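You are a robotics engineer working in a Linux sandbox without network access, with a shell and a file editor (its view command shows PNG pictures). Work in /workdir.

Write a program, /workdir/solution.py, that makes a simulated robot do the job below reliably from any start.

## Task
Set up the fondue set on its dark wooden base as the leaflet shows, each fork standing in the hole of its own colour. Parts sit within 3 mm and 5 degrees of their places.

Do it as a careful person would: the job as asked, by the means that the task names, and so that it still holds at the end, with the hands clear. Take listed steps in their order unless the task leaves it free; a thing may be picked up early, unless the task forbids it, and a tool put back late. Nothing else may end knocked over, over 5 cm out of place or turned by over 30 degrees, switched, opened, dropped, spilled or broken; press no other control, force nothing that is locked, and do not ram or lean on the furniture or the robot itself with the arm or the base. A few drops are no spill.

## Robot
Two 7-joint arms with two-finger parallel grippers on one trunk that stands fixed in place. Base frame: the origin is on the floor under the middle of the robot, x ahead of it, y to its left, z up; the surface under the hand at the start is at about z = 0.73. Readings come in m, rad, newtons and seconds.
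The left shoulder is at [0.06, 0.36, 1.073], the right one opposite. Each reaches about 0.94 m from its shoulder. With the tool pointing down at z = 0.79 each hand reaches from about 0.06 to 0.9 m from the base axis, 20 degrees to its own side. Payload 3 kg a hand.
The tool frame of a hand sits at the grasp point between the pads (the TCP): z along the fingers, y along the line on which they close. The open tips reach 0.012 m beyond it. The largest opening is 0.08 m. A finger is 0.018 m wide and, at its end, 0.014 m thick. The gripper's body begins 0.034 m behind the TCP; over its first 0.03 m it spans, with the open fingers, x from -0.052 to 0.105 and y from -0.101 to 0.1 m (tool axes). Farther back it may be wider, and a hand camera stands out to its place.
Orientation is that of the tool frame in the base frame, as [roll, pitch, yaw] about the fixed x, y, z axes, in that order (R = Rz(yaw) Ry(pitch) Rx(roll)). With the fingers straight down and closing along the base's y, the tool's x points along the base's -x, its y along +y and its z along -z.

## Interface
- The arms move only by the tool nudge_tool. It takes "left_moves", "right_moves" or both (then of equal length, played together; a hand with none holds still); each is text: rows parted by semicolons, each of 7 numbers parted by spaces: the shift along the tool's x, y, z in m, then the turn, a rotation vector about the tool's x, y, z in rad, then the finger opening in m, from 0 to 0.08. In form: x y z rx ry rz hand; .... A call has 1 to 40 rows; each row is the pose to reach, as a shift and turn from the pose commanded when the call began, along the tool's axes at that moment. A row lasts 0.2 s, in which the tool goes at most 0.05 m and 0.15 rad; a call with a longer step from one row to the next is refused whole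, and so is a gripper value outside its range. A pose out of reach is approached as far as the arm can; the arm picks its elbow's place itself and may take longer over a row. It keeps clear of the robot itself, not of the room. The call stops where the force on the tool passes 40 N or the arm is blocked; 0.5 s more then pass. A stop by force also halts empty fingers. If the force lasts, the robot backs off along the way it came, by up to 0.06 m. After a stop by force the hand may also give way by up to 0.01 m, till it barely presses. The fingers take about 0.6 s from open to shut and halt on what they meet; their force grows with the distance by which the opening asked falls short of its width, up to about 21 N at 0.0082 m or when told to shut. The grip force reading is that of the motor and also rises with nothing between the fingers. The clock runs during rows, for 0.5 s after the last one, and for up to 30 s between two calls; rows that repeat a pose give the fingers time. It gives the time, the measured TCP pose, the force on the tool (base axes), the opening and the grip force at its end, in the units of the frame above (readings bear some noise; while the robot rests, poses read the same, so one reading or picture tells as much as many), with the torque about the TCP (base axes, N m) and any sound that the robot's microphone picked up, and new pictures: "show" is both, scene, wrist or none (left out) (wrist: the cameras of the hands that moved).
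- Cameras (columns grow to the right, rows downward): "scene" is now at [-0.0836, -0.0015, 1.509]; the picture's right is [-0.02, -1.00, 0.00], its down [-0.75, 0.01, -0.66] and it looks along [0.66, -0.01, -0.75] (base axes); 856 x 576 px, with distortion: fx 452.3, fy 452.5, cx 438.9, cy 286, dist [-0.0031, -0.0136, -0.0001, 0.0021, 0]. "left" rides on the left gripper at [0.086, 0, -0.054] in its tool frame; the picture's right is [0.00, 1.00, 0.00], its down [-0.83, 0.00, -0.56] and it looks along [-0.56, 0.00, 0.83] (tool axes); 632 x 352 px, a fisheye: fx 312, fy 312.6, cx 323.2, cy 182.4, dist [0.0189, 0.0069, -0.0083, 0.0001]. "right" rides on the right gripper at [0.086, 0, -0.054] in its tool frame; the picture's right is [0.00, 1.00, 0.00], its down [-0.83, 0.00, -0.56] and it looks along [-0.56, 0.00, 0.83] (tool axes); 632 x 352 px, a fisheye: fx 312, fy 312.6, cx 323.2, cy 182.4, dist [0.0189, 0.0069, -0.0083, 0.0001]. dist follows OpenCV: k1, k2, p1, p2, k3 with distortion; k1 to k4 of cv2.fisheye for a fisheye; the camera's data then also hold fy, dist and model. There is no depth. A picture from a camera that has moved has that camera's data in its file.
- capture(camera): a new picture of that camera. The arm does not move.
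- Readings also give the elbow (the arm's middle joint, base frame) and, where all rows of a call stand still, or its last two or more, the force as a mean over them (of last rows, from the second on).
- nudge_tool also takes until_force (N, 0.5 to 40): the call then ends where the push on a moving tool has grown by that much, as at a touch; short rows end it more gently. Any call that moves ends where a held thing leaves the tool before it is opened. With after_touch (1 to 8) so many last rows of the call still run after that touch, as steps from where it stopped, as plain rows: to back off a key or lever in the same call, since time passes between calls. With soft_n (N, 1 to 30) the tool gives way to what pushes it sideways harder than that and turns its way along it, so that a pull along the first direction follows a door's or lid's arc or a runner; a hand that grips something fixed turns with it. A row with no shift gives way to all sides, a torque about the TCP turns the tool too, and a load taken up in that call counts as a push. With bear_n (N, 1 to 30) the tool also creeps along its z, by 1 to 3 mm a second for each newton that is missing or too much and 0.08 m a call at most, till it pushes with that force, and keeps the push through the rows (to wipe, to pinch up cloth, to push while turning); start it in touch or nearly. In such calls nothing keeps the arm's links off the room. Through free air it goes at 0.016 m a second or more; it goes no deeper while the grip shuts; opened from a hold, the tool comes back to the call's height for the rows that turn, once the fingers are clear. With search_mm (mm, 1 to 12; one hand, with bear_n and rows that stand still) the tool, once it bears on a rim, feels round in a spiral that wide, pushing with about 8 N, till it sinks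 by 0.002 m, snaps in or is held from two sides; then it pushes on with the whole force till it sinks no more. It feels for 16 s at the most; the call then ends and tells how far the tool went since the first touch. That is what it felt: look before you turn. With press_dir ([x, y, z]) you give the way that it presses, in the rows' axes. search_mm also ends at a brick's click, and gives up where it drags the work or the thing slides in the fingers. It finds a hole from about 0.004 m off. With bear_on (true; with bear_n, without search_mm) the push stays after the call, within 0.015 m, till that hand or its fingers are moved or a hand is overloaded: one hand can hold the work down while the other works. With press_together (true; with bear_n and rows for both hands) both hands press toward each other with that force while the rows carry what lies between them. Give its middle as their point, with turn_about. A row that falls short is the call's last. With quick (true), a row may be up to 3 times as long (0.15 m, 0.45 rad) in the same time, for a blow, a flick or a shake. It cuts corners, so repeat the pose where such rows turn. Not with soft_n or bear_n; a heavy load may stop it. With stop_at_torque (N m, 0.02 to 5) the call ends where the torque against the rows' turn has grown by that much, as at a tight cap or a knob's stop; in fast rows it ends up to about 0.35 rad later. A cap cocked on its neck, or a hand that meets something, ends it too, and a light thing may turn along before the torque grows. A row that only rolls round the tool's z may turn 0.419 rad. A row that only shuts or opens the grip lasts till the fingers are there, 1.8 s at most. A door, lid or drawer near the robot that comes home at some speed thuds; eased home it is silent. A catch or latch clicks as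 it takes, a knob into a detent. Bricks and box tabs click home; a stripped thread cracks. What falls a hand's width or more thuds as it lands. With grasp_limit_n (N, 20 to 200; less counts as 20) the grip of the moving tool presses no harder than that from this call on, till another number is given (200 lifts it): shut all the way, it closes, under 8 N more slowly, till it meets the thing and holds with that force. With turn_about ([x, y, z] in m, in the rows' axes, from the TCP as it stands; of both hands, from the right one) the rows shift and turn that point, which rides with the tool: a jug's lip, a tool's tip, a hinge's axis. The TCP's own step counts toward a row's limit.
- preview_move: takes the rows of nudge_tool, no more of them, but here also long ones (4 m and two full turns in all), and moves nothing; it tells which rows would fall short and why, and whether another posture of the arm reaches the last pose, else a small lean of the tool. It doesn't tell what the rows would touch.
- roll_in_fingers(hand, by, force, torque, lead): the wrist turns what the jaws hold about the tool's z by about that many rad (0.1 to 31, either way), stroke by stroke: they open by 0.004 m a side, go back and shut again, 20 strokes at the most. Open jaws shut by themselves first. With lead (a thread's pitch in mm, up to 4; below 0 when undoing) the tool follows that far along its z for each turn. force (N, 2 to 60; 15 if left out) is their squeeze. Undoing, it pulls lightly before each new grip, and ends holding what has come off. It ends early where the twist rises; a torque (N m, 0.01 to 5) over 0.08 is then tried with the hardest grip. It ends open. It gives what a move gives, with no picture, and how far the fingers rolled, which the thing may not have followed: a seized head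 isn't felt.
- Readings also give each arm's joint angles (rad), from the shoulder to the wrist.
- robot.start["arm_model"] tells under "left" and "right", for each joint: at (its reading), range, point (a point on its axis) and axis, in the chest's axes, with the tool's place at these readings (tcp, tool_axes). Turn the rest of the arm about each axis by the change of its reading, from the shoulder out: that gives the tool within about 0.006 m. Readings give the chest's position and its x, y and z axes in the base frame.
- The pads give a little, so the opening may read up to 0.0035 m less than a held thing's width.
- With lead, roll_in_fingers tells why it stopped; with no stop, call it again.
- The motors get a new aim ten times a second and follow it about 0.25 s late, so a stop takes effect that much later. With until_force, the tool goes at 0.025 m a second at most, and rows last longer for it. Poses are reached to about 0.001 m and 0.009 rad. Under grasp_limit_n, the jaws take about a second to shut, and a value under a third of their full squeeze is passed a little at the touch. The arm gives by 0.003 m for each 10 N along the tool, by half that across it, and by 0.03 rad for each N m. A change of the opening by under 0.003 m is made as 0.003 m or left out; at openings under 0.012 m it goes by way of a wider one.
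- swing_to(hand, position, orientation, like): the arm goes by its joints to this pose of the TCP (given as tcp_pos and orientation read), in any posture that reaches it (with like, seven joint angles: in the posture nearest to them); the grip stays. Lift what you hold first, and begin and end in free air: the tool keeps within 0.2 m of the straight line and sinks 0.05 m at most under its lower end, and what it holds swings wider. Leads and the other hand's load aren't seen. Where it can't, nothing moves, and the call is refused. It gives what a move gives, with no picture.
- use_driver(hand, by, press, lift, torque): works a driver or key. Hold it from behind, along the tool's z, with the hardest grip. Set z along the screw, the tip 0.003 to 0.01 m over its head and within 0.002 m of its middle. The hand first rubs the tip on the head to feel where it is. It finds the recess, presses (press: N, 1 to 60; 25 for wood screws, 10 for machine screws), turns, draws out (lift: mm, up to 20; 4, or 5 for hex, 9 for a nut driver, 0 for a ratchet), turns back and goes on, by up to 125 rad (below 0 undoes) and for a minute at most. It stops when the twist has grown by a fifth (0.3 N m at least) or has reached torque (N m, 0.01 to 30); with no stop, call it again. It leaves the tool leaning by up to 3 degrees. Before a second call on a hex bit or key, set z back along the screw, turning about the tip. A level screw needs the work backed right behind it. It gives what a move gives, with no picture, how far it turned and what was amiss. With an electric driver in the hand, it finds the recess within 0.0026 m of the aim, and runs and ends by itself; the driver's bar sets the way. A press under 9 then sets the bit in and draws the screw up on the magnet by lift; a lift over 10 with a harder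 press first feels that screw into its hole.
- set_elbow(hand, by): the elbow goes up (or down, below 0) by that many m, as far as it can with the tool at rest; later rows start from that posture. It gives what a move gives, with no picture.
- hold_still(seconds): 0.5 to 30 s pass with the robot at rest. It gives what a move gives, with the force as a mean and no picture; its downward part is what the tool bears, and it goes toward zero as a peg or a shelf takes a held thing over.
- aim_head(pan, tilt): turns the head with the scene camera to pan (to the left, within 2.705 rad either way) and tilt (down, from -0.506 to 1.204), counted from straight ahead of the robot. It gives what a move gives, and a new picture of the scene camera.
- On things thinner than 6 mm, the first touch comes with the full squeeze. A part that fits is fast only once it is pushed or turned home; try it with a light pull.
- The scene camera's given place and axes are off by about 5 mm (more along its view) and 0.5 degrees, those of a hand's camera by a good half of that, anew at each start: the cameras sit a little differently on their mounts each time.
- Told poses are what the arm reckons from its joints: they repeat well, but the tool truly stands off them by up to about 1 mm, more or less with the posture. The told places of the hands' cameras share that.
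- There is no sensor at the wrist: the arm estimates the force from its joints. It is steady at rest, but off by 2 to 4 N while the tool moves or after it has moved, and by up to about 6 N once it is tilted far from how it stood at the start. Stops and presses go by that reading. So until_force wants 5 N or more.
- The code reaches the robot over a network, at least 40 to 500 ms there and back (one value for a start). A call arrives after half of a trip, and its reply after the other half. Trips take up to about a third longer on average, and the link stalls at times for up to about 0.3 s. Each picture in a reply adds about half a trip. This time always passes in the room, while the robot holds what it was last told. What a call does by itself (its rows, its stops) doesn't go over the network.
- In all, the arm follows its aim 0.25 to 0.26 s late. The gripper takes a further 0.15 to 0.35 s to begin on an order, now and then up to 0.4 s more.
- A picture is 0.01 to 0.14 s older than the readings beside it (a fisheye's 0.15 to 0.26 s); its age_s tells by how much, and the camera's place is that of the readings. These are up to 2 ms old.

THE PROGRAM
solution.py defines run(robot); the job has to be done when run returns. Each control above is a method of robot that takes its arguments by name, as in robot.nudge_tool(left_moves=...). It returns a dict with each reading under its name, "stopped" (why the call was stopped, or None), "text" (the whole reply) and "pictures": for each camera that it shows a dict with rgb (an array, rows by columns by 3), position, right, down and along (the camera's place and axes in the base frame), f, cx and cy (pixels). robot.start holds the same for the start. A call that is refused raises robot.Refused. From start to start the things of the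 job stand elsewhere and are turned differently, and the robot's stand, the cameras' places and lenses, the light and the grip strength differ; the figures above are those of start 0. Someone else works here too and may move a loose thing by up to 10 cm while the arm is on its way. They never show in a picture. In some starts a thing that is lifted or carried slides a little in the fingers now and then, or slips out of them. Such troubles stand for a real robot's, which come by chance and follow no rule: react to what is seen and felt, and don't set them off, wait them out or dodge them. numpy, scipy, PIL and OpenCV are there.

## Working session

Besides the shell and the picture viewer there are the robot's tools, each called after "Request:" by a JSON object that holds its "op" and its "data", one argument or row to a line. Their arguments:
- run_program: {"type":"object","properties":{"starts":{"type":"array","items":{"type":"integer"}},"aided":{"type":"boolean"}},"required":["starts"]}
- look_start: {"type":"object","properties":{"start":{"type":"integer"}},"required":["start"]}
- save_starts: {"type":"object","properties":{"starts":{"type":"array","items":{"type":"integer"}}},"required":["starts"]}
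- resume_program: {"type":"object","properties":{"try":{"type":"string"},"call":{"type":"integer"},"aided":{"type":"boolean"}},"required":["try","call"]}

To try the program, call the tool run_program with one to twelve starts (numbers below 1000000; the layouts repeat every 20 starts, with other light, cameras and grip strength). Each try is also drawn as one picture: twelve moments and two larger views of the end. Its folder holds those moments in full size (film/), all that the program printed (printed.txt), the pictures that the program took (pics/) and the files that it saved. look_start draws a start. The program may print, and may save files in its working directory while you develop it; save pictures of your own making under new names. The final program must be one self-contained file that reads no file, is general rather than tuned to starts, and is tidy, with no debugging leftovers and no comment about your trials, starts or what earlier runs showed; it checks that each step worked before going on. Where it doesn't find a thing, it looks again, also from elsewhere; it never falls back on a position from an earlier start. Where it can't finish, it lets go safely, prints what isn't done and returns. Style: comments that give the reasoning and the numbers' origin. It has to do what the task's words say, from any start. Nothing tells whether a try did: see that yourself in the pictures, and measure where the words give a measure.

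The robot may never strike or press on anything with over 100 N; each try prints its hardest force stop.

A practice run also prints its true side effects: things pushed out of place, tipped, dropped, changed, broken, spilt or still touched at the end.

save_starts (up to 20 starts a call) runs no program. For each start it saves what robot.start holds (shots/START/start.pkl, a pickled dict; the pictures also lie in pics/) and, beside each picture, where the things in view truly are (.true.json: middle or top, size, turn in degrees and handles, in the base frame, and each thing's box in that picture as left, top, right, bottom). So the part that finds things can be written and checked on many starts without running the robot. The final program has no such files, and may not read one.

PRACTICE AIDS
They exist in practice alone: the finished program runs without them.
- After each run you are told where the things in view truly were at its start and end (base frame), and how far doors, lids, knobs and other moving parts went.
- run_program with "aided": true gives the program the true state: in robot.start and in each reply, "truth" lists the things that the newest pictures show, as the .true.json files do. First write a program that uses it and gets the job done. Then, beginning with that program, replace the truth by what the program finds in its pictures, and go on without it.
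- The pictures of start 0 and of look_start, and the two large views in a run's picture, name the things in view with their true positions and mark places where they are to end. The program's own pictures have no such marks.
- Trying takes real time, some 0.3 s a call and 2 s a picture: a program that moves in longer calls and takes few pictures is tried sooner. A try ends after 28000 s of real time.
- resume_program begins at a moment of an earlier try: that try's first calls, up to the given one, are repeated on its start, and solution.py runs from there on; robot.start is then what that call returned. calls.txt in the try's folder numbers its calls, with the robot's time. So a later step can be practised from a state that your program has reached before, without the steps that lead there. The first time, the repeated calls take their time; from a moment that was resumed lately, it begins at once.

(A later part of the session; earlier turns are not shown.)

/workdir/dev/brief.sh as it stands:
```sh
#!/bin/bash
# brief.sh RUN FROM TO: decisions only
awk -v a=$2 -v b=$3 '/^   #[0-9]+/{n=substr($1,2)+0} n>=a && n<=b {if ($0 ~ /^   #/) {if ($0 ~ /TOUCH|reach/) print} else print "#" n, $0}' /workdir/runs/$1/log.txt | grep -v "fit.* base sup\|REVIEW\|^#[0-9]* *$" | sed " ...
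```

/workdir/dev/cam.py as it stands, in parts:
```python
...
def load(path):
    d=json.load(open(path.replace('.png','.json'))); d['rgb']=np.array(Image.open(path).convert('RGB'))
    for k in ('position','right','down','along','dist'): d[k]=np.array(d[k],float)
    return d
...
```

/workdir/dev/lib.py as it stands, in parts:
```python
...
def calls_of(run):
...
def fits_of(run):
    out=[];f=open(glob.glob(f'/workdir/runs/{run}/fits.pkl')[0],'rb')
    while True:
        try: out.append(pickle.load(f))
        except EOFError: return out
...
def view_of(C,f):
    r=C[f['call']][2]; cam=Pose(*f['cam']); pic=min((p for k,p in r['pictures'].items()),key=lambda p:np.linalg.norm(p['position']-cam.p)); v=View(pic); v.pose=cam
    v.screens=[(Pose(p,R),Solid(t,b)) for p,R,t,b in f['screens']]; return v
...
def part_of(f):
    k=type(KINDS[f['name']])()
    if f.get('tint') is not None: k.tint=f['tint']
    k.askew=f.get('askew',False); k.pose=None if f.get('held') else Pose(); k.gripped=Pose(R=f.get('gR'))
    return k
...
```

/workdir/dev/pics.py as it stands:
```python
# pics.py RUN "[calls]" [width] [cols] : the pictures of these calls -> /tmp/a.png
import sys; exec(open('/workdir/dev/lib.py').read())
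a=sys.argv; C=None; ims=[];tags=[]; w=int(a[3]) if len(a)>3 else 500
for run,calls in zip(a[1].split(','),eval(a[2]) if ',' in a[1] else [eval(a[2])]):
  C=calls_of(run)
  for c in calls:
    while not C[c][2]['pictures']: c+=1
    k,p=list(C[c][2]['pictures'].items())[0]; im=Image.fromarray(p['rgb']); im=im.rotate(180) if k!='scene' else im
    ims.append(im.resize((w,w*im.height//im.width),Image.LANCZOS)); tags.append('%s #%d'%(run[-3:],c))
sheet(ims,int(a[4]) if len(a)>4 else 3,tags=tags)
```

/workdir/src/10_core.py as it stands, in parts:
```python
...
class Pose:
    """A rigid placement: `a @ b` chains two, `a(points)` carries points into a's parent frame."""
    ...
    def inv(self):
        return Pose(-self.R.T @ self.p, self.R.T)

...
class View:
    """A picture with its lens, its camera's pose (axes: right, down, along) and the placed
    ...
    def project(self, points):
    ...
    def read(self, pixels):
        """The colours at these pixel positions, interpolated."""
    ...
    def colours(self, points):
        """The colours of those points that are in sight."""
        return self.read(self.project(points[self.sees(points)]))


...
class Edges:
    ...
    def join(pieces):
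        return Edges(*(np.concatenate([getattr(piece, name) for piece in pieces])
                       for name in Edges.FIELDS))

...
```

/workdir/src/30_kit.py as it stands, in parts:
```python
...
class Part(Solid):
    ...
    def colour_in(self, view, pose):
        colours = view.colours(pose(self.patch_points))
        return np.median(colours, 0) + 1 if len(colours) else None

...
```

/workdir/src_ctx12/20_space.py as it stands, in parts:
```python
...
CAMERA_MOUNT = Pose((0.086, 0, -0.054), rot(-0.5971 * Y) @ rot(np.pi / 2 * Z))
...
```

```bash
cd /workdir; dev/brief.sh 026_start230 17 122 165 | grep -v "plan \|GRASP"
```

```text
#17 fit[18] cup sup 0.05 view 1.00 p [550.4 -30.9 737.4] tilt 13.6 yaw 0.2 NOSHOW |  [95.2 13.6 6.9] tilt 0.0 yaw -15.0
#17 find cup True 1s
#17 fit[19] cup sup 0.63 view 1.00 p [490.3 -38.5 729. ] tilt 1.5 yaw 0.0 FOUND |  [39.8 6.5 -1. ] tilt 0.0 yaw -15.0
#18 fit[20] cup sup 0.04 view 1.00 p [484. -40.7 730.2] tilt 2.5 yaw -0.0 NOSHOW |  [33.8 4.2 0.2] tilt 0.0 yaw -15.0
#18 find cup False 1s
#18 SEEK cup
#19 find cup True 1s
#19 fit[21] cup sup 0.61 view 1.00 p [449.8 -41.5 735.7] tilt 3.4 yaw -0.0 FOUND |  [-0.9 2.4 5.7] tilt 0.0 yaw -15.0
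#19 CONFIRM cup
#20 fit[22] cup sup 0.71 view 1.00 p [453.9 -43.2 730.9] tilt 3.3 yaw -0.1 |  [2.2 1.1 0.9] tilt 0.0 yaw -15.0
#21 fit[23] cup sup 0.74 view 1.00 p [454.2 -43.8 728.2] tilt 2.4 yaw -0.1 |  [ 2.8 0.6 -1.8] tilt 0.0 yaw -15.0
#24 fit[24] cup sup 0.49 view 0.73 p [454.7 -43.9 768.8] tilt 2.4 yaw -0.1 kept tcp [-0.4 -0.4 27.2] best 0.68 [-1. -1.7 1.3] NOSHOW |  [ 2.3 1.5 -2.2] tilt 0.0 yaw 
#24 INSERT cup
#25 fit[25] cup sup 0.35 view 0.73 p [ 779.2 -150.2 787.7] tilt 0.0 yaw 59.9 kept tcp [-0.4 -0.4 27.2] best 0.57 [ 0.8 -2.3 1.1] NOSHOW |  [ 0.2 1.8 -2.3] tilt 2.0 y
#26 fit[27] cup sup 0.35 view 0.73 p [ 777.8 -149.6 769. ] tilt 0.0 yaw 59.8 kept tcp [-0.4 -0.4 27.2] best 0.55 [ 0.5 -1.6 1. ] NOSHOW |  [-0.2 1.4 -2. ] tilt 2.0 y
#27 fit[29] cup sup 0.33 view 0.73 p [ 778.8 -149.6 763.1] tilt 0.0 yaw 59.8 kept tcp [-0.4 -0.4 27.2] best 0.60 [ 0.7 -1.6 2.7] NOSHOW |  [-0.2 1.4 -1.9] tilt 2.0 y
#28 fit[31] cup sup 0.34 view 0.73 p [ 778. -150.6 763.6] tilt 0.0 yaw 59.8 kept tcp [-0.4 -0.4 27.2] best 0.55 [-0. -1.7 1.7] NOSHOW |  [ 0. 1.4 -1.4] tilt 2.0 yaw 
#29 fit[33] cup sup 0.33 view 0.73 p [ 778. -149.5 763.6] tilt 0.0 yaw 59.8 kept tcp [-0.4 -0.4 27.2] best 0.58 [-0.1 -1.8 1.8] NOSHOW |  [ 0. 1.4 -1.4] tilt 2.0 yaw
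 #30 t129 R rows 15 {uf6} -> p [ 777.4 -150.6 783.4] F [ 1. -0.1 1.4] w 55.9 TOUCH e20/-2 
#31 fit[35] cup sup 0.13 view 0.70 p [ 777.9 -150.3 789.1] tilt 0.0 yaw 59.8 kept tcp [-0.4 -0.4 23.8] best 0.56 [-0. -1.8 -1.7] NOSHOW |  [-0.1 1.7 1.1] tilt 2.0 ya
#32 fit[37] cup sup 0.13 view 0.70 p [ 778.8 -149.9 769.5] tilt 0.0 yaw 59.9 kept tcp [-0.4 -0.4 23.8] best 0.60 [ 0.6 -2.4 -2.4] NOSHOW |  [-0.2 2.1 1.5] tilt 2.0 y
#33 fit[39] cup sup 0.14 view 0.70 p [ 778.3 -150.2 763. ] tilt 0.0 yaw 59.9 kept tcp [-0.4 -0.4 23.8] best 0.61 [ 0.6 -1.8 -0.8] NOSHOW |  [0.3 1.8 2. ] tilt 2.0 ya
 #34 t138 R rows 15 {uf6} -> p [ 777.4 -150.2 783.5] F [-0.8 0.8 1.7] w 55.9 TOUCH e20/-2 
 #36 t141 R rows 16 {uf6} -> p [ 778.7 -148.7 784.1] F [0.3 0.5 0.5] w 55.9 TOUCH e20/-2 
 #38 t144 R rows 16 {uf6} -> p [ 779.3 -151.6 784.4] F [0.4 0.4 1.2] w 55.9 TOUCH e20/-3 
 #40 t147 R rows 16 {uf6} -> p [ 777.3 -147.5 783.1] F [0.2 1.1 0.3] w 55.9 TOUCH e20/-2 
 #42 t150 R rows 16 {uf6} -> p [ 780.1 -154.1 784.1] F [0. 1.4 1. ] w 55.9 TOUCH e19/-2 
 #44 t153 R rows 16 {uf6} -> p [ 777. -149.9 783.5] F [1. 1. 1.3] w 55.9 TOUCH e19/-2 
 #46 t156 R rows 16 {uf6} -> p [ 781.4 -151.1 784.4] F [ 0.3 1.1 -0.3] w 55.9 TOUCH e19/-2 
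 #48 t160 R rows 16 {uf6} -> p [ 777.5 -152.2 784. ] F [1. 1.5 0.2] w 55.9 TOUCH e19/-2 
 #50 t163 R rows 16 {uf6} -> p [ 780.1 -149.7 784.3] F [-0.4 1.8 1.3] w 55.9 TOUCH e18/-3 
#51 INSERT cup
#52 fit[41] cup sup 0.16 view 0.70 p [454.5 -44.7 768. ] tilt 2.3 yaw -0.1 kept tcp [-0.4 -0.4 25.1] best 0.75 [-1.1 -0.9 -0.1] NOSHOW |  [ 3. 1.7 -0. ] tilt 0.0 yaw
#53 fit[43] cup sup 0.18 view 0.70 p [455.2 -43.8 748.2] tilt 2.3 yaw -0.1 kept tcp [-0.4 -0.4 25.1] best 0.77 [-1.4 -0.8 -0.1] NOSHOW |  [2.7 1.6 0.2] tilt 0.0 yaw 
#54 fit[45] cup sup 0.17 view 0.70 p [453.7 -43.8 743.2] tilt 2.3 yaw -0.1 kept tcp [-0.4 -0.4 25.1] best 0.77 [-1.5 -1. -0.1] NOSHOW |  [2.2 1.6 0.2] tilt 0.0 yaw -
 #55 t179 R rows 16 {uf6} -> p [452.1 -44.4 755.5] F [0.4 0.4 0.2] w 55.9 TOUCH e41/-2 
#58 fit[47] cup sup 0.67 view 1.00 p [452.7 -44.8 728.2] tilt 1.4 yaw -0.1 |  [ 1.8 0.8 -1.8] tilt 0.0 yaw -14.0
#58 cup: the cup does not go in
#58 CHECK_BOARD 
#60 CARRY cup
#61 fit[48] cup sup 0.66 view 1.00 p [454.7 -46.9 730.5] tilt 4.7 yaw -0.1 |  [ 2.3 -0.5 0.4] tilt 0.0 yaw -14.0
#64 fit[49] cup sup 0.52 view 0.67 p [455.3 -48.2 769. ] tilt 4.9 yaw -0.1 kept tcp [-0.2 1.6 29.1] best 0.59 [-0. 0.9 -0. ] NOSHOW |  [ 1.9 -0.8 -0.1] tilt 2.0 yaw 
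#64 INSERT cup
#65 fit[50] cup sup 0.57 view 0.67 p [ 778.8 -148.2 789.4] tilt 0.1 yaw 7.7 kept tcp [-0.2 1.6 29.1] best 0.62 [-0.3 0. -0.2] NOSHOW |  [ 1.8 -1.2 -0.6] tilt 3.0 yaw
#66 fit[52] cup sup 0.57 view 0.67 p [ 778.1 -149.6 768.8] tilt 0.1 yaw 7.7 kept tcp [-0.2 1.6 29.1] best 0.57 [-0.2 -0.1 0. ] NOSHOW |  [ 2.1 -1.5 -0.2] tilt 3.0 ya
#67 fit[54] cup sup 0.56 view 0.67 p [ 778.1 -149.7 764.1] tilt 0.1 yaw 7.6 kept tcp [-0.2 1.6 29.1] best 0.58 [-0.3 -0. -0. ] NOSHOW |  [ 2.1 -1.7 -0.9] tilt 3.0 ya
 #68 t225 R rows 16 {uf6} -> p [ 777.2 -147.4 786.9] F [0.3 0.9 0.8] w 54.6 TOUCH e14/-1 
#69 fit[56] cup sup 0.35 view 0.66 p [ 778.2 -149.8 789. ] tilt 0.1 yaw 7.6 kept tcp [-0.2 1.6 27.5] best 0.59 [-0. -0. -2.1] NOSHOW |  [ 1.2 -1.8 1. ] tilt 3.0 yaw 
#70 fit[58] cup sup 0.39 view 0.66 p [ 778.1 -149. 768.5] tilt 0.1 yaw 7.6 kept tcp [-0.2 1.6 27.5] best 0.58 [-0.2 1.3 -0.9] NOSHOW |  [ 2.1 -1. 1.5] tilt 3.0 yaw -
#71 fit[60] cup sup 0.30 view 0.66 p [ 778. -149.3 764.3] tilt 0.0 yaw 7.7 kept tcp [-0.2 1.6 27.5] best 0.62 [-0.2 0.4 -2. ] NOSHOW |  [ 2. -1.3 1.3] tilt 3.0 yaw -
 #72 t234 R rows 16 {uf6} -> p [ 776.9 -147.5 786.9] F [0.2 0.4 1.2] w 54.6 TOUCH e14/-2 
 #74 t237 R rows 16 {uf6} -> p [ 776.8 -146.7 787.3] F [0.2 0.2 0.4] w 54.6 TOUCH e13/-1 
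 #76 t241 R rows 16 {uf6} -> p [ 777.9 -149. 779.1] F [0.9 0.9 2. ] w 54.6 TOUCH e12/-1 
#79 fit[63] cup sup 0.72 view 1.00 p [ 778. -147.1 746. ] tilt 3.5 yaw 7.5 |  [ 1. 0.8 -3.1] tilt 0.0 yaw -3.0
#79 => cup off [ 1.7 0.1 -2.9] tilt 3.6 yaw -82.5 misfit 1.11
#79 CARRY cup
#80 fit[65] cup sup 0.77 view 1.00 p [ 779.1 -148.7 747.9] tilt 1.1 yaw 7.5 |  [ 1.9 0.1 -1.1] tilt 0.0 yaw -3.0
#80 => cup off [ 1.2 -0.7 -0.6] tilt 1.1 yaw -82.5 misfit 0.49
#80 CARRY crown
#82 fit[66] crown sup 0.91 view 1.00 p [ 625.7 -120.5 740.8] tilt 0.4 yaw 0.1 marks 1.00/83 |  [ 0.6 -0.5 1.8] tilt 0.0 yaw 90.0
#85 fit[67] crown sup 0.84 view 0.71 p [ 625.9 -120.5 776.8] tilt 3.0 yaw -0.1 held tcp [ 0.3 0.3 25.6] marks 1.00/40 |  [ 1.4 -0.8 1.8] tilt 0.0 yaw 90.0
#85 INSERT crown
#86 fit[68] crown sup 0.91 view 0.71 p [ 778.9 -149.2 811.6] tilt 2.7 yaw 59.9 held tcp [-1. -0.5 27.8] marks 1.00/40 |  [ 0.9 0.4 -0.4] tilt 3.0 yaw 150.0
#87 fit[70] crown sup 0.91 view 0.71 p [ 779.3 -149.1 793.2] tilt 0.1 yaw 60.1 kept tcp [-1. -0.5 27.8] marks 1.00/40 |  [ 1.3 -0.1 -0.8] tilt 0.0 yaw 150.0
#88 fit[72] crown sup 0.92 view 0.71 p [ 778.9 -149.4 789.1] tilt 0.1 yaw 60.1 kept tcp [-1. -0.5 27.8] marks 1.00/40 |  [ 1. -0.4 -0.9] tilt 0.0 yaw 150.0
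 #89 t277 R rows 13 {uf6} -> p [ 778.8 -150. 805.5] F [ 0.4 -0.4 2.3] w 27.9 TOUCH e32/-4 
#92 fit[75] crown sup 0.91 view 1.00 p [ 779.1 -149. 777.4] tilt 1.3 yaw 60.7 marks 0.99/85 |  [ 1.2 -0.2 -0.6] tilt 0.0 yaw 150.0
#92 => crown off [ 0.7 -0.9 -1. ] tilt 1.2 yaw -29.4 misfit 0.5
#92 CARRY leg
#94 fit[76] leg sup 0.95 view 1.00 p [ 616.3 -199.8 741.9] tilt 0.3 yaw 90.1 NOSHOW |  [ 1.3 -0. -0.6] tilt 0.0 yaw 90.0
#94 find leg True 4s
#94 fit[77] leg sup 0.58 view 0.74 p [413.4 202.5 737.3] tilt 90.1 yaw 88.4 FOUND |  [-158.1 401.3 -48.7] tilt 0.0 yaw 90.0
#94 CONFIRM leg
#95 fit[78] leg sup 0.42 view 1.00 p [407.2 193.2 736.3] tilt 89.7 yaw 93.8 loose NOSHOW |  [-164.4 396.1 -49.5] tilt 0.0 yaw 90.0
#95 find leg True 4s
#95 fit[79] leg sup 0.47 view 0.50 p [612. 34.6 804.9] tilt 139.1 yaw 87.1 FOUND |  [ 25.3 231.4 -13.9] tilt 0.0 yaw 90.0
#96 fit[80] leg sup 0.41 view 0.76 p [619.6 29.2 844.5] tilt 174.3 yaw -150.2 LOCATE False first 0.23 dihedral 82 NOSHOW |  [ 7. 232.8 15.2] tilt 0.0 yaw 90.0
#97 fit[81] leg sup 0.44 view 0.43 p [609.7 79. 769.5] tilt 104.9 yaw -167.0 loose NOSHOW |  [-15.3 319.8 -27.7] tilt 0.0 yaw 90.0
#97 find leg True 4s
#97 fit[82] leg sup 0.64 view 1.00 p [500.1 193.1 738.1] tilt 90.8 yaw -94.7 FOUND |  [-158.3 396.7 -48.5] tilt 0.0 yaw 90.0
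#98 fit[83] leg sup 0.41 view 1.00 p [495.3 211.7 730.3] tilt 86.4 yaw -84.2 LOCATE False first 0.55 dihedral 47 NOSHOW |  [-162.8 407. -53. ] tilt 0.0 yaw 90.0
#99 fit[84] leg sup 0.46 view 1.00 p [495.1 208.6 738. ] tilt 90.1 yaw -84.2 loose |  [-163.2 404.2 -48.1] tilt 0.0 yaw 90.0
#100 fit[85] leg sup 0.35 view 1.00 p [495.2 207.8 739.3] tilt 90.6 yaw -84.5 LOCATE False first 0.46 dihedral 48 NOSHOW |  [-163.1 403.6 -47.2] tilt 0.0 yaw 90.0
#100 SEEK leg
#101 find leg True 5s
#101 fit[86] leg sup 0.45 view 1.00 p [405.7 193.4 737.2] tilt 90.2 yaw 92.9 FOUND |  [-165.9 395.6 -48.9] tilt 0.0 yaw 90.0
#101 CONFIRM leg
#102 fit[87] leg sup 0.49 view 1.00 p [407.8 193.3 737.2] tilt 89.9 yaw 93.9 loose |  [-163.8 396.2 -48.7] tilt 0.0 yaw 90.0
#103 fit[88] leg sup 0.27 view 1.00 p [410.9 208.2 716.9] tilt 91.3 yaw 94.9 LOCATE False first 0.58 dihedral 42 NOSHOW |  [-160.8 411.9 -70. ] tilt 0.0 yaw 90.0
#104 fit[89] leg sup 0.39 view 1.00 p [414.3 194.2 737.4] tilt 90.0 yaw 93.8 loose NOSHOW |  [-157.3 397.1 -48.6] tilt 0.0 yaw 90.0
#104 find leg True 3s
#104 fit[90] leg sup 0.68 view 0.32 p [668.8 131.6 740.2] tilt 25.2 yaw 101.7 FOUND |  [ 71.4 337.3 -6.4] tilt 0.0 yaw 90.0
#105 fit[91] leg sup 0.24 view 0.65 p [636.2 120.5 750.5] tilt 7.0 yaw 101.9 LOCATE False first 0.53 dihedral 72 NOSHOW |  [ 16. 319.5 7.7] tilt 0.0 yaw 90.0
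#106 fit[92] leg sup 0.41 view 0.96 p [628.7 103.7 777.5] tilt 90.1 yaw -160.2 loose NOSHOW |  [ -1. 344.6 -8.7] tilt 0.0 yaw 90.0
#106 find leg True 4s
#106 fit[93] leg sup 0.76 view 0.56 p [614.4 304.7 737. ] tilt 90.0 yaw -169.1 FOUND |  [ -8.8 547.4 -49. ] tilt 0.0 yaw 90.0
#107 fit[94] leg sup 0.00 view 1.00 p [614.4 304.4 737. ] tilt 89.9 yaw -169.2 LOCATE False first 0.76 dihedral 46 NOSHOW |  [ -8.7 547.2 -49. ] tilt 0.0 yaw 90.0
#110 find leg True 4s
#110 fit[95] leg sup 0.89 view 0.71 p [ 685.5 -219.8 744.8] tilt 77.4 yaw -106.0 FOUND |  [ 29.7 -8. -31.7] tilt 0.0 yaw 90.0
#110 CONFIRM leg
#111 fit[96] leg sup 0.22 view 0.85 p [ 670.4 -219.5 747.8] tilt 77.4 yaw -105.8 loose NOSHOW |  [ 14.5 -8. -28.7] tilt 0.0 yaw 90.0
#111 find leg True 4s
#111 fit[97] leg sup 0.59 view 0.85 p [ 615.9 -196.7 750.2] tilt 0.0 yaw 90.0 FOUND |  [0.8 3.3 7.7] tilt 0.0 yaw 90.0
#112 fit[98] leg sup 0.89 view 1.00 p [ 616.6 -200. 742.1] tilt 0.3 yaw 90.0 NOSHOW |  [ 1.4 -0.1 -0.4] tilt 0.0 yaw 90.0
#112 find leg True 5s
#112 fit[99] leg sup 0.91 view 0.45 p [645.5 107.9 745.9] tilt 90.2 yaw 162.8 FOUND |  [ 43.3 349.4 -40.2] tilt 0.0 yaw 90.0
#112 CONFIRM leg
#115 fit[100] leg sup 0.12 view 1.00 p [648.5 108.9 746.4] tilt 89.9 yaw 164.1 loose NOSHOW |  [ 45.4 350.7 -39.5] tilt 0.0 yaw 90.0
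#115 find leg True 4s
#115 fit[101] leg sup 0.86 view 1.00 p [ 613.4 -199.6 742.4] tilt 0.5 yaw 90.1 FOUND |  [-1.9 0.2 -0.1] tilt 0.0 yaw 90.0
#118 fit[102] leg sup 0.93 view 1.00 p [ 616.2 -200. 741.9] tilt 0.4 yaw 90.1 NOSHOW |  [ 1. -0.3 -0.6] tilt 0.0 yaw 90.0
#118 find leg True 5s
#118 fit[103] leg sup 0.54 view 0.79 p [413.8 202.2 737.2] tilt 90.0 yaw 88.9 FOUND |  [-157.7 401.4 -48.8] tilt 0.0 yaw 90.0
#118 CONFIRM leg
#119 fit[104] leg sup 0.45 view 1.00 p [406.9 193. 736.8] tilt 89.8 yaw 93.8 loose |  [-164.7 395.9 -49. ] tilt 0.0 yaw 90.0
#120 fit[105] leg sup 0.28 view 1.00 p [412.5 208.2 714.7] tilt 91.3 yaw 94.9 LOCATE False first 0.55 dihedral 40 NOSHOW |  [-159.2 411.9 -72.3] tilt 0.0 yaw 90.0
#121 fit[106] leg sup 0.38 view 1.00 p [411.5 193.3 737.3] tilt 90.0 yaw 93.8 loose NOSHOW |  [-160.1 396.2 -48.7] tilt 0.0 yaw 90.0
#121 find leg True 4s
#121 fit[107] leg sup 0.54 view 0.47 p [525.8 390.3 737. ] tilt 89.8 yaw -143.3 FOUND |  [-115.2 625.2 -48.9] tilt 0.0 yaw 90.0
#122 fit[108] leg sup 0.15 view 1.00 p [474.4 360.7 781.5] tilt 120.4 yaw 149.9 LOCATE False first 0.49 dihedral 82 NOSHOW |  [-130.9 596.9 -26.5] tilt 0.0 yaw 90.0
```

```bash
cd /workdir; sed -n '/^def tint_of/,/^class Edges/p' src/10_core.py | head -130; sed -n 1,62p src/20_space.py
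```

```text
def tint_of(colours):
    """How colours depart from grey, whatever their brightness; the 10 added keep grain out."""
    logs = np.log(colours + 10)
    return logs - logs.mean(-1, keepdims=True)


# An edge's contrast is the colour weighting that rises from its inner side to its outer side.
# One whose weights sum to zero is a hue: then any step counts, provided that the tint rises so.
ANY = np.zeros(3)
DARK_INSIDE = np.ones(3) / np.sqrt(3)
BRIGHT_INSIDE = -DARK_INSIDE


class Edges:


# ---------------------------------------------------------------------------------------------
# The hands, and the room that they need
# ---------------------------------------------------------------------------------------------

def fingers(opening):
    """Pad, slanted shank and root of both fingers, in the tool frame."""
    half = opening / 2
    left = [((-0.009, half, -0.012), (0.009, half + 0.014, 0.012)),
            ((-0.010, half + 0.002, -0.021), (0.010, half + 0.021, -0.012)),
            ((-0.010, half + 0.008, -0.034), (0.010, half + 0.027, -0.021))]
    return Solid(boxes=left + [((a[0], -b[1], a[2]), (b[0], -a[1], b[2])) for a, b in left])


def pad_outline(opening):
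    """Edges of the black pads and of their white shanks, as the hand camera sees them. The sizes
    were fitted to pictures of many cameras, whose mounts' errors average out."""
    front, top, tip, seam, back = 0.00875, -0.00595, 0.009, 0.0092, 0.0141
    pieces = []
    for mirror in ((1, 1, 1), (1, -1, 1)):
        for a, b, outward, contrast, count in (
                ((front, seam, top + 0.002), (front, seam, tip - 0.002), Y, DARK_INSIDE, 14),
                ((0.007, seam - 0.001, top), (-0.007, seam - 0.001, top), Y, DARK_INSIDE, 10),
                ((front, 0.001, tip), (front, seam - 0.001, tip), Z, DARK_INSIDE, 8),
                ((front, seam + 0.001, tip), (front, back - 0.001, tip), Z, ANY, 3),
                ((front, 0.002, top), (front, seam - 0.001, top), -Z, ANY, 6),
                ((front, back, top + 0.004), (front, back, tip - 0.002), Y, ANY, 10)):
            a, b = (np.add(p, opening / 2 * Y) * mirror for p in (a, b))
            pieces.append(line(a, b, outward * mirror, contrast, count))
    return Edges.join(pieces)


# The hand in its tool frame, measured in side views: the body; then the box on its back, the
# camera, its strut, and the arm's last link.
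PALM = ((-0.024, -0.103, -0.112), (0.024, 0.103, -0.034))
HAND = Solid([(0.046, 0.046, -0.20, -0.107)],
             [PALM, ((-0.053, -0.018, -0.082), (-0.025, 0.018, -0.040)),
              ((0.078, -0.017, -0.082), (0.112, 0.017, -0.046)),
              ((0.024, -0.007, -0.098), (0.078, 0.007, -0.070))])
HAND_SKIN = HAND.points(0.014)
# The hand camera's nominal place on the tool: it looks 34.2 degrees back toward the fingers.
CAMERA_MOUNT = Pose((0.086, 0, -0.054), rot(-0.5971 * Y) @ rot(np.pi / 2 * Z))

# The clearance that is ample, (sideways, below). The wrist's is large because the arm picks its
# elbow's place itself, which moves the wrist by a few cm.
AMPLE_FINGERS, AMPLE_HAND, AMPLE_WRIST = (0.0075, 0.003), (0.02, 0.012), (0.04, 0.04)
AMPLE_UNDER_WAY = (0.015, 0.015)


class HeightMap:
    """How high the things on the table stand at each place. The hand always comes from above,
    so whatever is under a thing's top counts as solid. `clutter` is a second such map, of things
    whose heights are only guessed."""

    CELL = 0.0025
    ORIGIN = np.array([0.0, -1.0])
    SHAPE = (520, 800)

    def __init__(self, level, clutter=None):
        self.level, self.heights = level, np.full(self.SHAPE, level, np.float32)
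        self.clutter = clutter or self
```

```bash
cd /workdir; python dev/pics.py 026_start230,026_start229 "[[2,4,20,94],[2,4]]" 630 2
```

```text
(no output)
```

View /tmp/a.png

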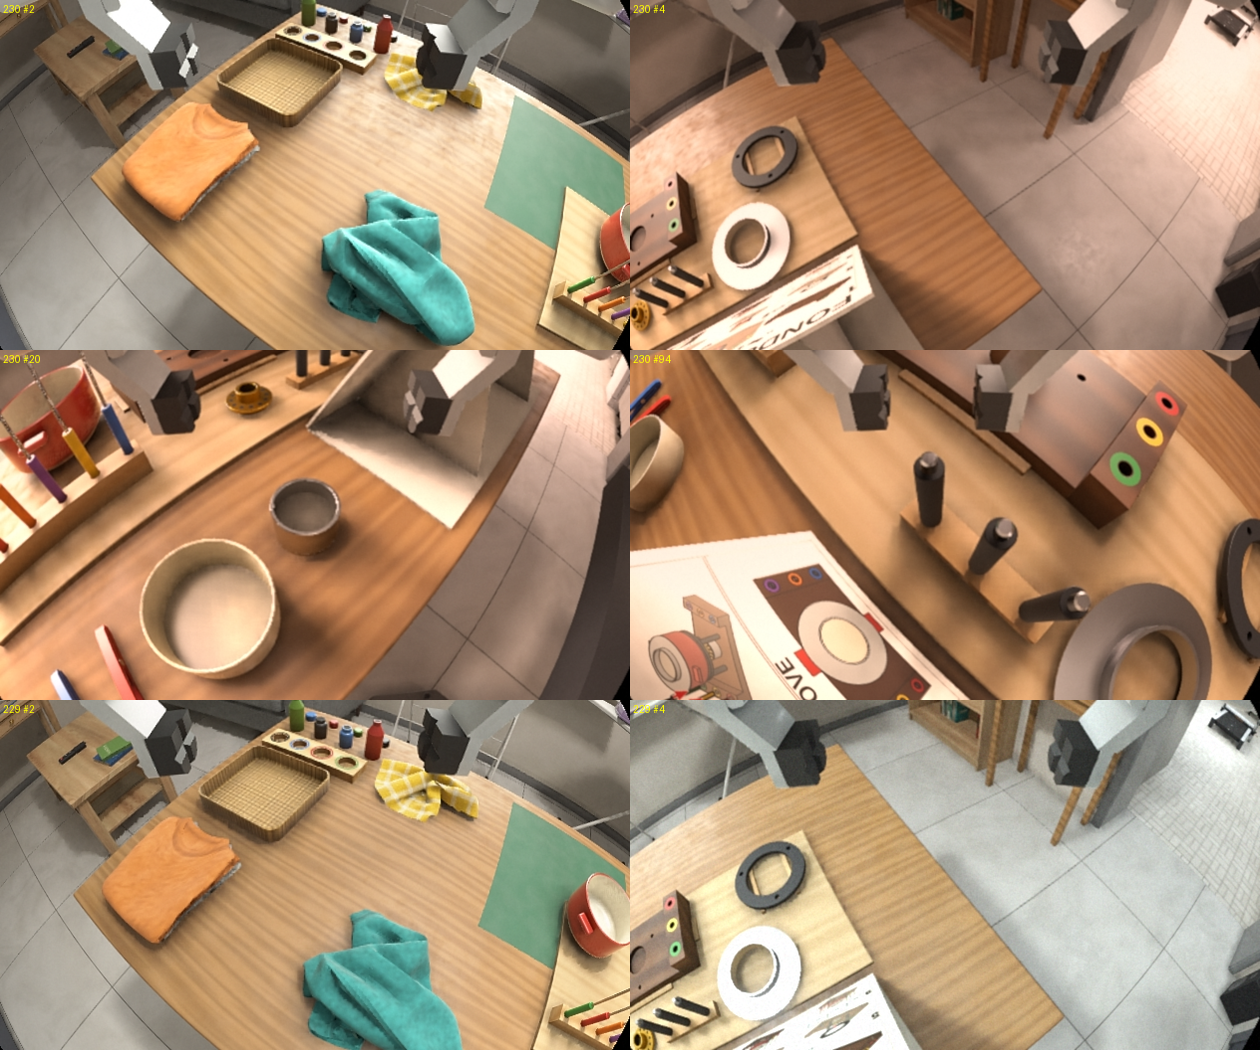

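```bash
cd /workdir; sed -n '/^class View/,/^def tint_of/p' src/10_core.py
```

```text
class View:
    """A picture with its lens, its camera's pose (axes: right, down, along) and the placed
    solids that may stand in the line of sight."""

    def __init__(self, picture):
        self.rgb = np.asarray(picture["rgb"], np.float32)
        self.smooth = cv2.GaussianBlur(self.rgb, (0, 0), 0.7)
        self.focal = np.array([picture["f"], picture.get("fy", picture["f"])], float)
        self.centre = np.array([picture["cx"], picture["cy"]], float)
        self.dist = np.array(picture.get("dist", np.zeros(5)), float)
        self.fisheye = picture.get("model") == "fisheye"
        axes = np.column_stack([picture["right"], picture["down"], picture["along"]])
        u, _, vt = np.linalg.svd(axes)
        self.pose = Pose(picture["position"], u @ vt)
        self.arm = None
        self.screens = []

    def behind(self, screens):
        view = copy.copy(self)
        view.screens = self.screens + screens
        return view

    def project(self, points):
        local = (np.asarray(points) - self.pose.p) @ self.pose.R
        x, y, z = local[..., 0], local[..., 1], local[..., 2]
        k = self.dist
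        if self.fisheye:
            r = np.hypot(x, y) + 1e-12
            t = np.minimum(np.arctan2(r, z), 1.6)
            t2 = t * t
            s = t * (1 + t2 * (k[0] + t2 * (k[1] + t2 * (k[2] + t2 * k[3])))) / r
            u, v = x * s, y * s
        else:
            z = np.maximum(z, 1e-3)
            x, y = x / z, y / z
            r2 = np.minimum(x * x + y * y, 2.5)
            s = 1 + r2 * (k[0] + r2 * (k[1] + r2 * k[4]))
            u = x * s + 2 * k[2] * x * y + k[3] * (r2 + 2 * x * x)
            v = y * s + k[2] * (r2 + 2 * y * y) + 2 * k[3] * x * y
        return np.stack([u, v], -1) * self.focal + self.centre

    def read(self, pixels):
        """The colours at these pixel positions, interpolated."""
        flat = np.asarray(pixels, np.float32).reshape(-1, 2)
        padded = np.zeros(((len(flat) // 1024 + 1) * 1024, 2), np.float32)
        padded[:len(flat)] = flat
        out = cv2.remap(self.smooth, padded.reshape(-1, 1024, 2), None, cv2.INTER_LINEAR,
                        borderMode=cv2.BORDER_REPLICATE)
        return out.reshape(-1, 3)[:len(flat)].reshape(np.shape(pixels)[:-1] + (3,))

    def frames(self, pixels):
        """Which pixels lie in the picture; a fisheye's corners are black from 1.1 f on."""
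        size = np.array(self.rgb.shape[1::-1])
        inside = np.all((pixels > 3) & (pixels < size - 4), -1)
        if self.fisheye:
            inside &= np.linalg.norm(pixels - self.centre, axis=-1) < 1.1 * self.focal[0]
        return inside

    def sees(self, points):
        seen = self.frames(self.project(points))
        for pose, solid in self.screens:
            inverse = pose.inv()
            seen[seen] = ~solid.hides(inverse(points[seen]), inverse(self.pose.p))
        return seen

    def colours(self, points):
        """The colours of those points that are in sight."""
        return self.read(self.project(points[self.sees(points)]))


def tint_of(colours):
```

```bash
cd /workdir; cat > dev/t_wb.py <<'EOF'
exec(open('/workdir/dev/lib.py').read())
import os
def shank(v,tool,w):
    P=np.array([[0.010,s*(w/2+y),z] for s in (1,-1) for y,z in ((.010,-.016),(.013,-.016),(.014,-.020),(.016,-.024),(.019,-.024),(.019,-.028))])
    return np.median(v.read(v.project(tool(P))),0)
BP=np.array([[x,y,0] for x in np.arange(-.4,.41,.02) for y in (.1,.12,.2)])
rows=[]
for run in sorted(os.listdir('/workdir/runs')):
    if not run.startswith(('018','019','020','024','025','026')): continue
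    C=calls_of(run); F=fits_of(run); ref={}; 
    for i,c in enumerate(C[:6]):
        for s,p in c[2]['pictures'].items():
            if s!='scene':
                v=View(p); ref.setdefault(s,[]).append(shank(v,v.pose@CAMERA_MOUNT.inv(),.08))
    D={s:{} for s in ref}
    for f in F:
        s=list(C[f['call']][2]['pictures'])[0] if C[f['call']][2]['pictures'] else None
        if s not in D or f['support']<.7: continue
        v=view_of(C,f)
        if f['name']=='base':
            c=v.colours(Pose(*f['pose'])(BP))
            if len(c)>30: D[s].setdefault('board',[]).append(np.median(c,0))
        elif f['name']!='fork':
            c=part_of(f).colour_in(v,Pose(*f['pose']))
            if c is not None: D[s].setdefault(f['name'],[]).append(c)
    for s in D:
        r=np.array(ref[s]); rows.append((run,s,r,D[s]))
        print(run[-3:],s[0],'shank b',np.round(r[:,2]/r[:,0],2),'g %.2f'%np.mean(r[:,1]/r[:,0]),' '.join('%s %.2f-%.2f'%(k[:3],*np.percentile([c[2]/c[0] for c in x],[0,100])) for k,x in sorted(D[s].items())),flush=True)
pickle.dump(rows,open('/tmp/wb.pkl','wb'))
EOF
timeout 570 python dev/t_wb.py > /tmp/wb.txt; cat > /tmp/t.py <<'EOF'
import pickle,numpy as np
rows=pickle.load(open('/tmp/wb.pkl','rb'))
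S=np.array([np.log(r[-1,1:]/r[-1,0]) for _,_,r,_ in rows]); print('shank g,b',np.exp(np.percentile(S,[0,10,50,90,100],axis=0)).round(2).T)
print('start vs park',np.std([np.log(r[-1,1:]/r[-1,0])-np.log(r[0,1:]/r[0,0]) for _,_,r,_ in rows],0))
for k in ('board','cup','crown','leg','ring','pot','collar'):
    for tag in ('raw','shank','board'):
        x=[]
        for _,_,r,D in rows:
            ref=np.ones(3) if tag=='raw' else r.mean(0) if tag=='shank' else np.median(D['board'],0) if 'board' in D else None
            if ref is not None: x+=[(c[2]/ref[2])/(c[0]/ref[0]) for c in D.get(k,[])]
        print(k,tag,len(x),np.percentile(x,[0,2,50,98,100]).round(2),'sd %.3f'%np.std(np.log(x)))
EOF
python /tmp/t.py; grep "^230" /tmp/wb.txt
```

```text
shank g,b [[0.84 0.98 1.01 1.04 1.06]
 [0.75 0.93 0.99 1.08 1.12]]
start vs park [0.01562213 0.02998052]
board raw 1291 [0.44 0.49 0.66 0.74 0.77] sd 0.085
board shank 1291 [0.49 0.61 0.67 0.75 0.77] sd 0.048
board board 1291 [0.8  0.94 1.   1.04 1.09] sd 0.023
cup raw 130 [0.61 0.65 0.86 0.96 0.97] sd 0.088
cup shank 130 [0.78 0.82 0.88 0.94 0.95] sd 0.036
cup board 125 [1.17 1.19 1.3  1.4  1.43] sd 0.036
crown raw 194 [0.05 0.06 0.2  0.48 0.6 ] sd 0.614
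crown shank 194 [0.05 0.07 0.23 0.51 0.67] sd 0.609
crown board 194 [0.08 0.1  0.34 0.72 0.9 ] sd 0.613
leg raw 572 [0.48 0.51 0.82 1.03 1.32] sd 0.161
leg shank 572 [0.66 0.69 0.85 1.05 1.83] sd 0.094
leg board 547 [0.98 1.04 1.24 1.53 2.74] sd 0.095
ring raw 131 [0.75 0.82 1.02 1.13 1.14] sd 0.074
ring shank 131 [0.95 0.96 1.05 1.1  1.11] sd 0.032
ring board 131 [1.43 1.44 1.54 1.6  1.62] sd 0.028
pot raw 135 [0.62 0.63 0.81 0.89 1.  ] sd 0.073
pot shank 135 [0.58 0.58 0.81 0.87 1.11] sd 0.074
pot board 125 [0.96 0.97 1.21 1.34 1.7 ] sd 0.068
collar raw 161 [0.76 0.81 0.99 1.09 1.11] sd 0.075
collar shank 161 [0.83 0.88 1.02 1.1  1.14] sd 0.052
collar board 161 [1.19 1.27 1.49 1.57 1.58] sd 0.049
230 r shank b [0.7  0.75] g 0.83 boa 0.44-0.50 col 0.76-0.76 cro 0.05-0.32 cup 0.61-0.65 leg 0.48-1.32 rin 0.75-0.75
230 l shank b [0.94 0.94] g 0.99 cup 0.81-0.81 leg 0.62-0.84 pot 0.72-0.72
```

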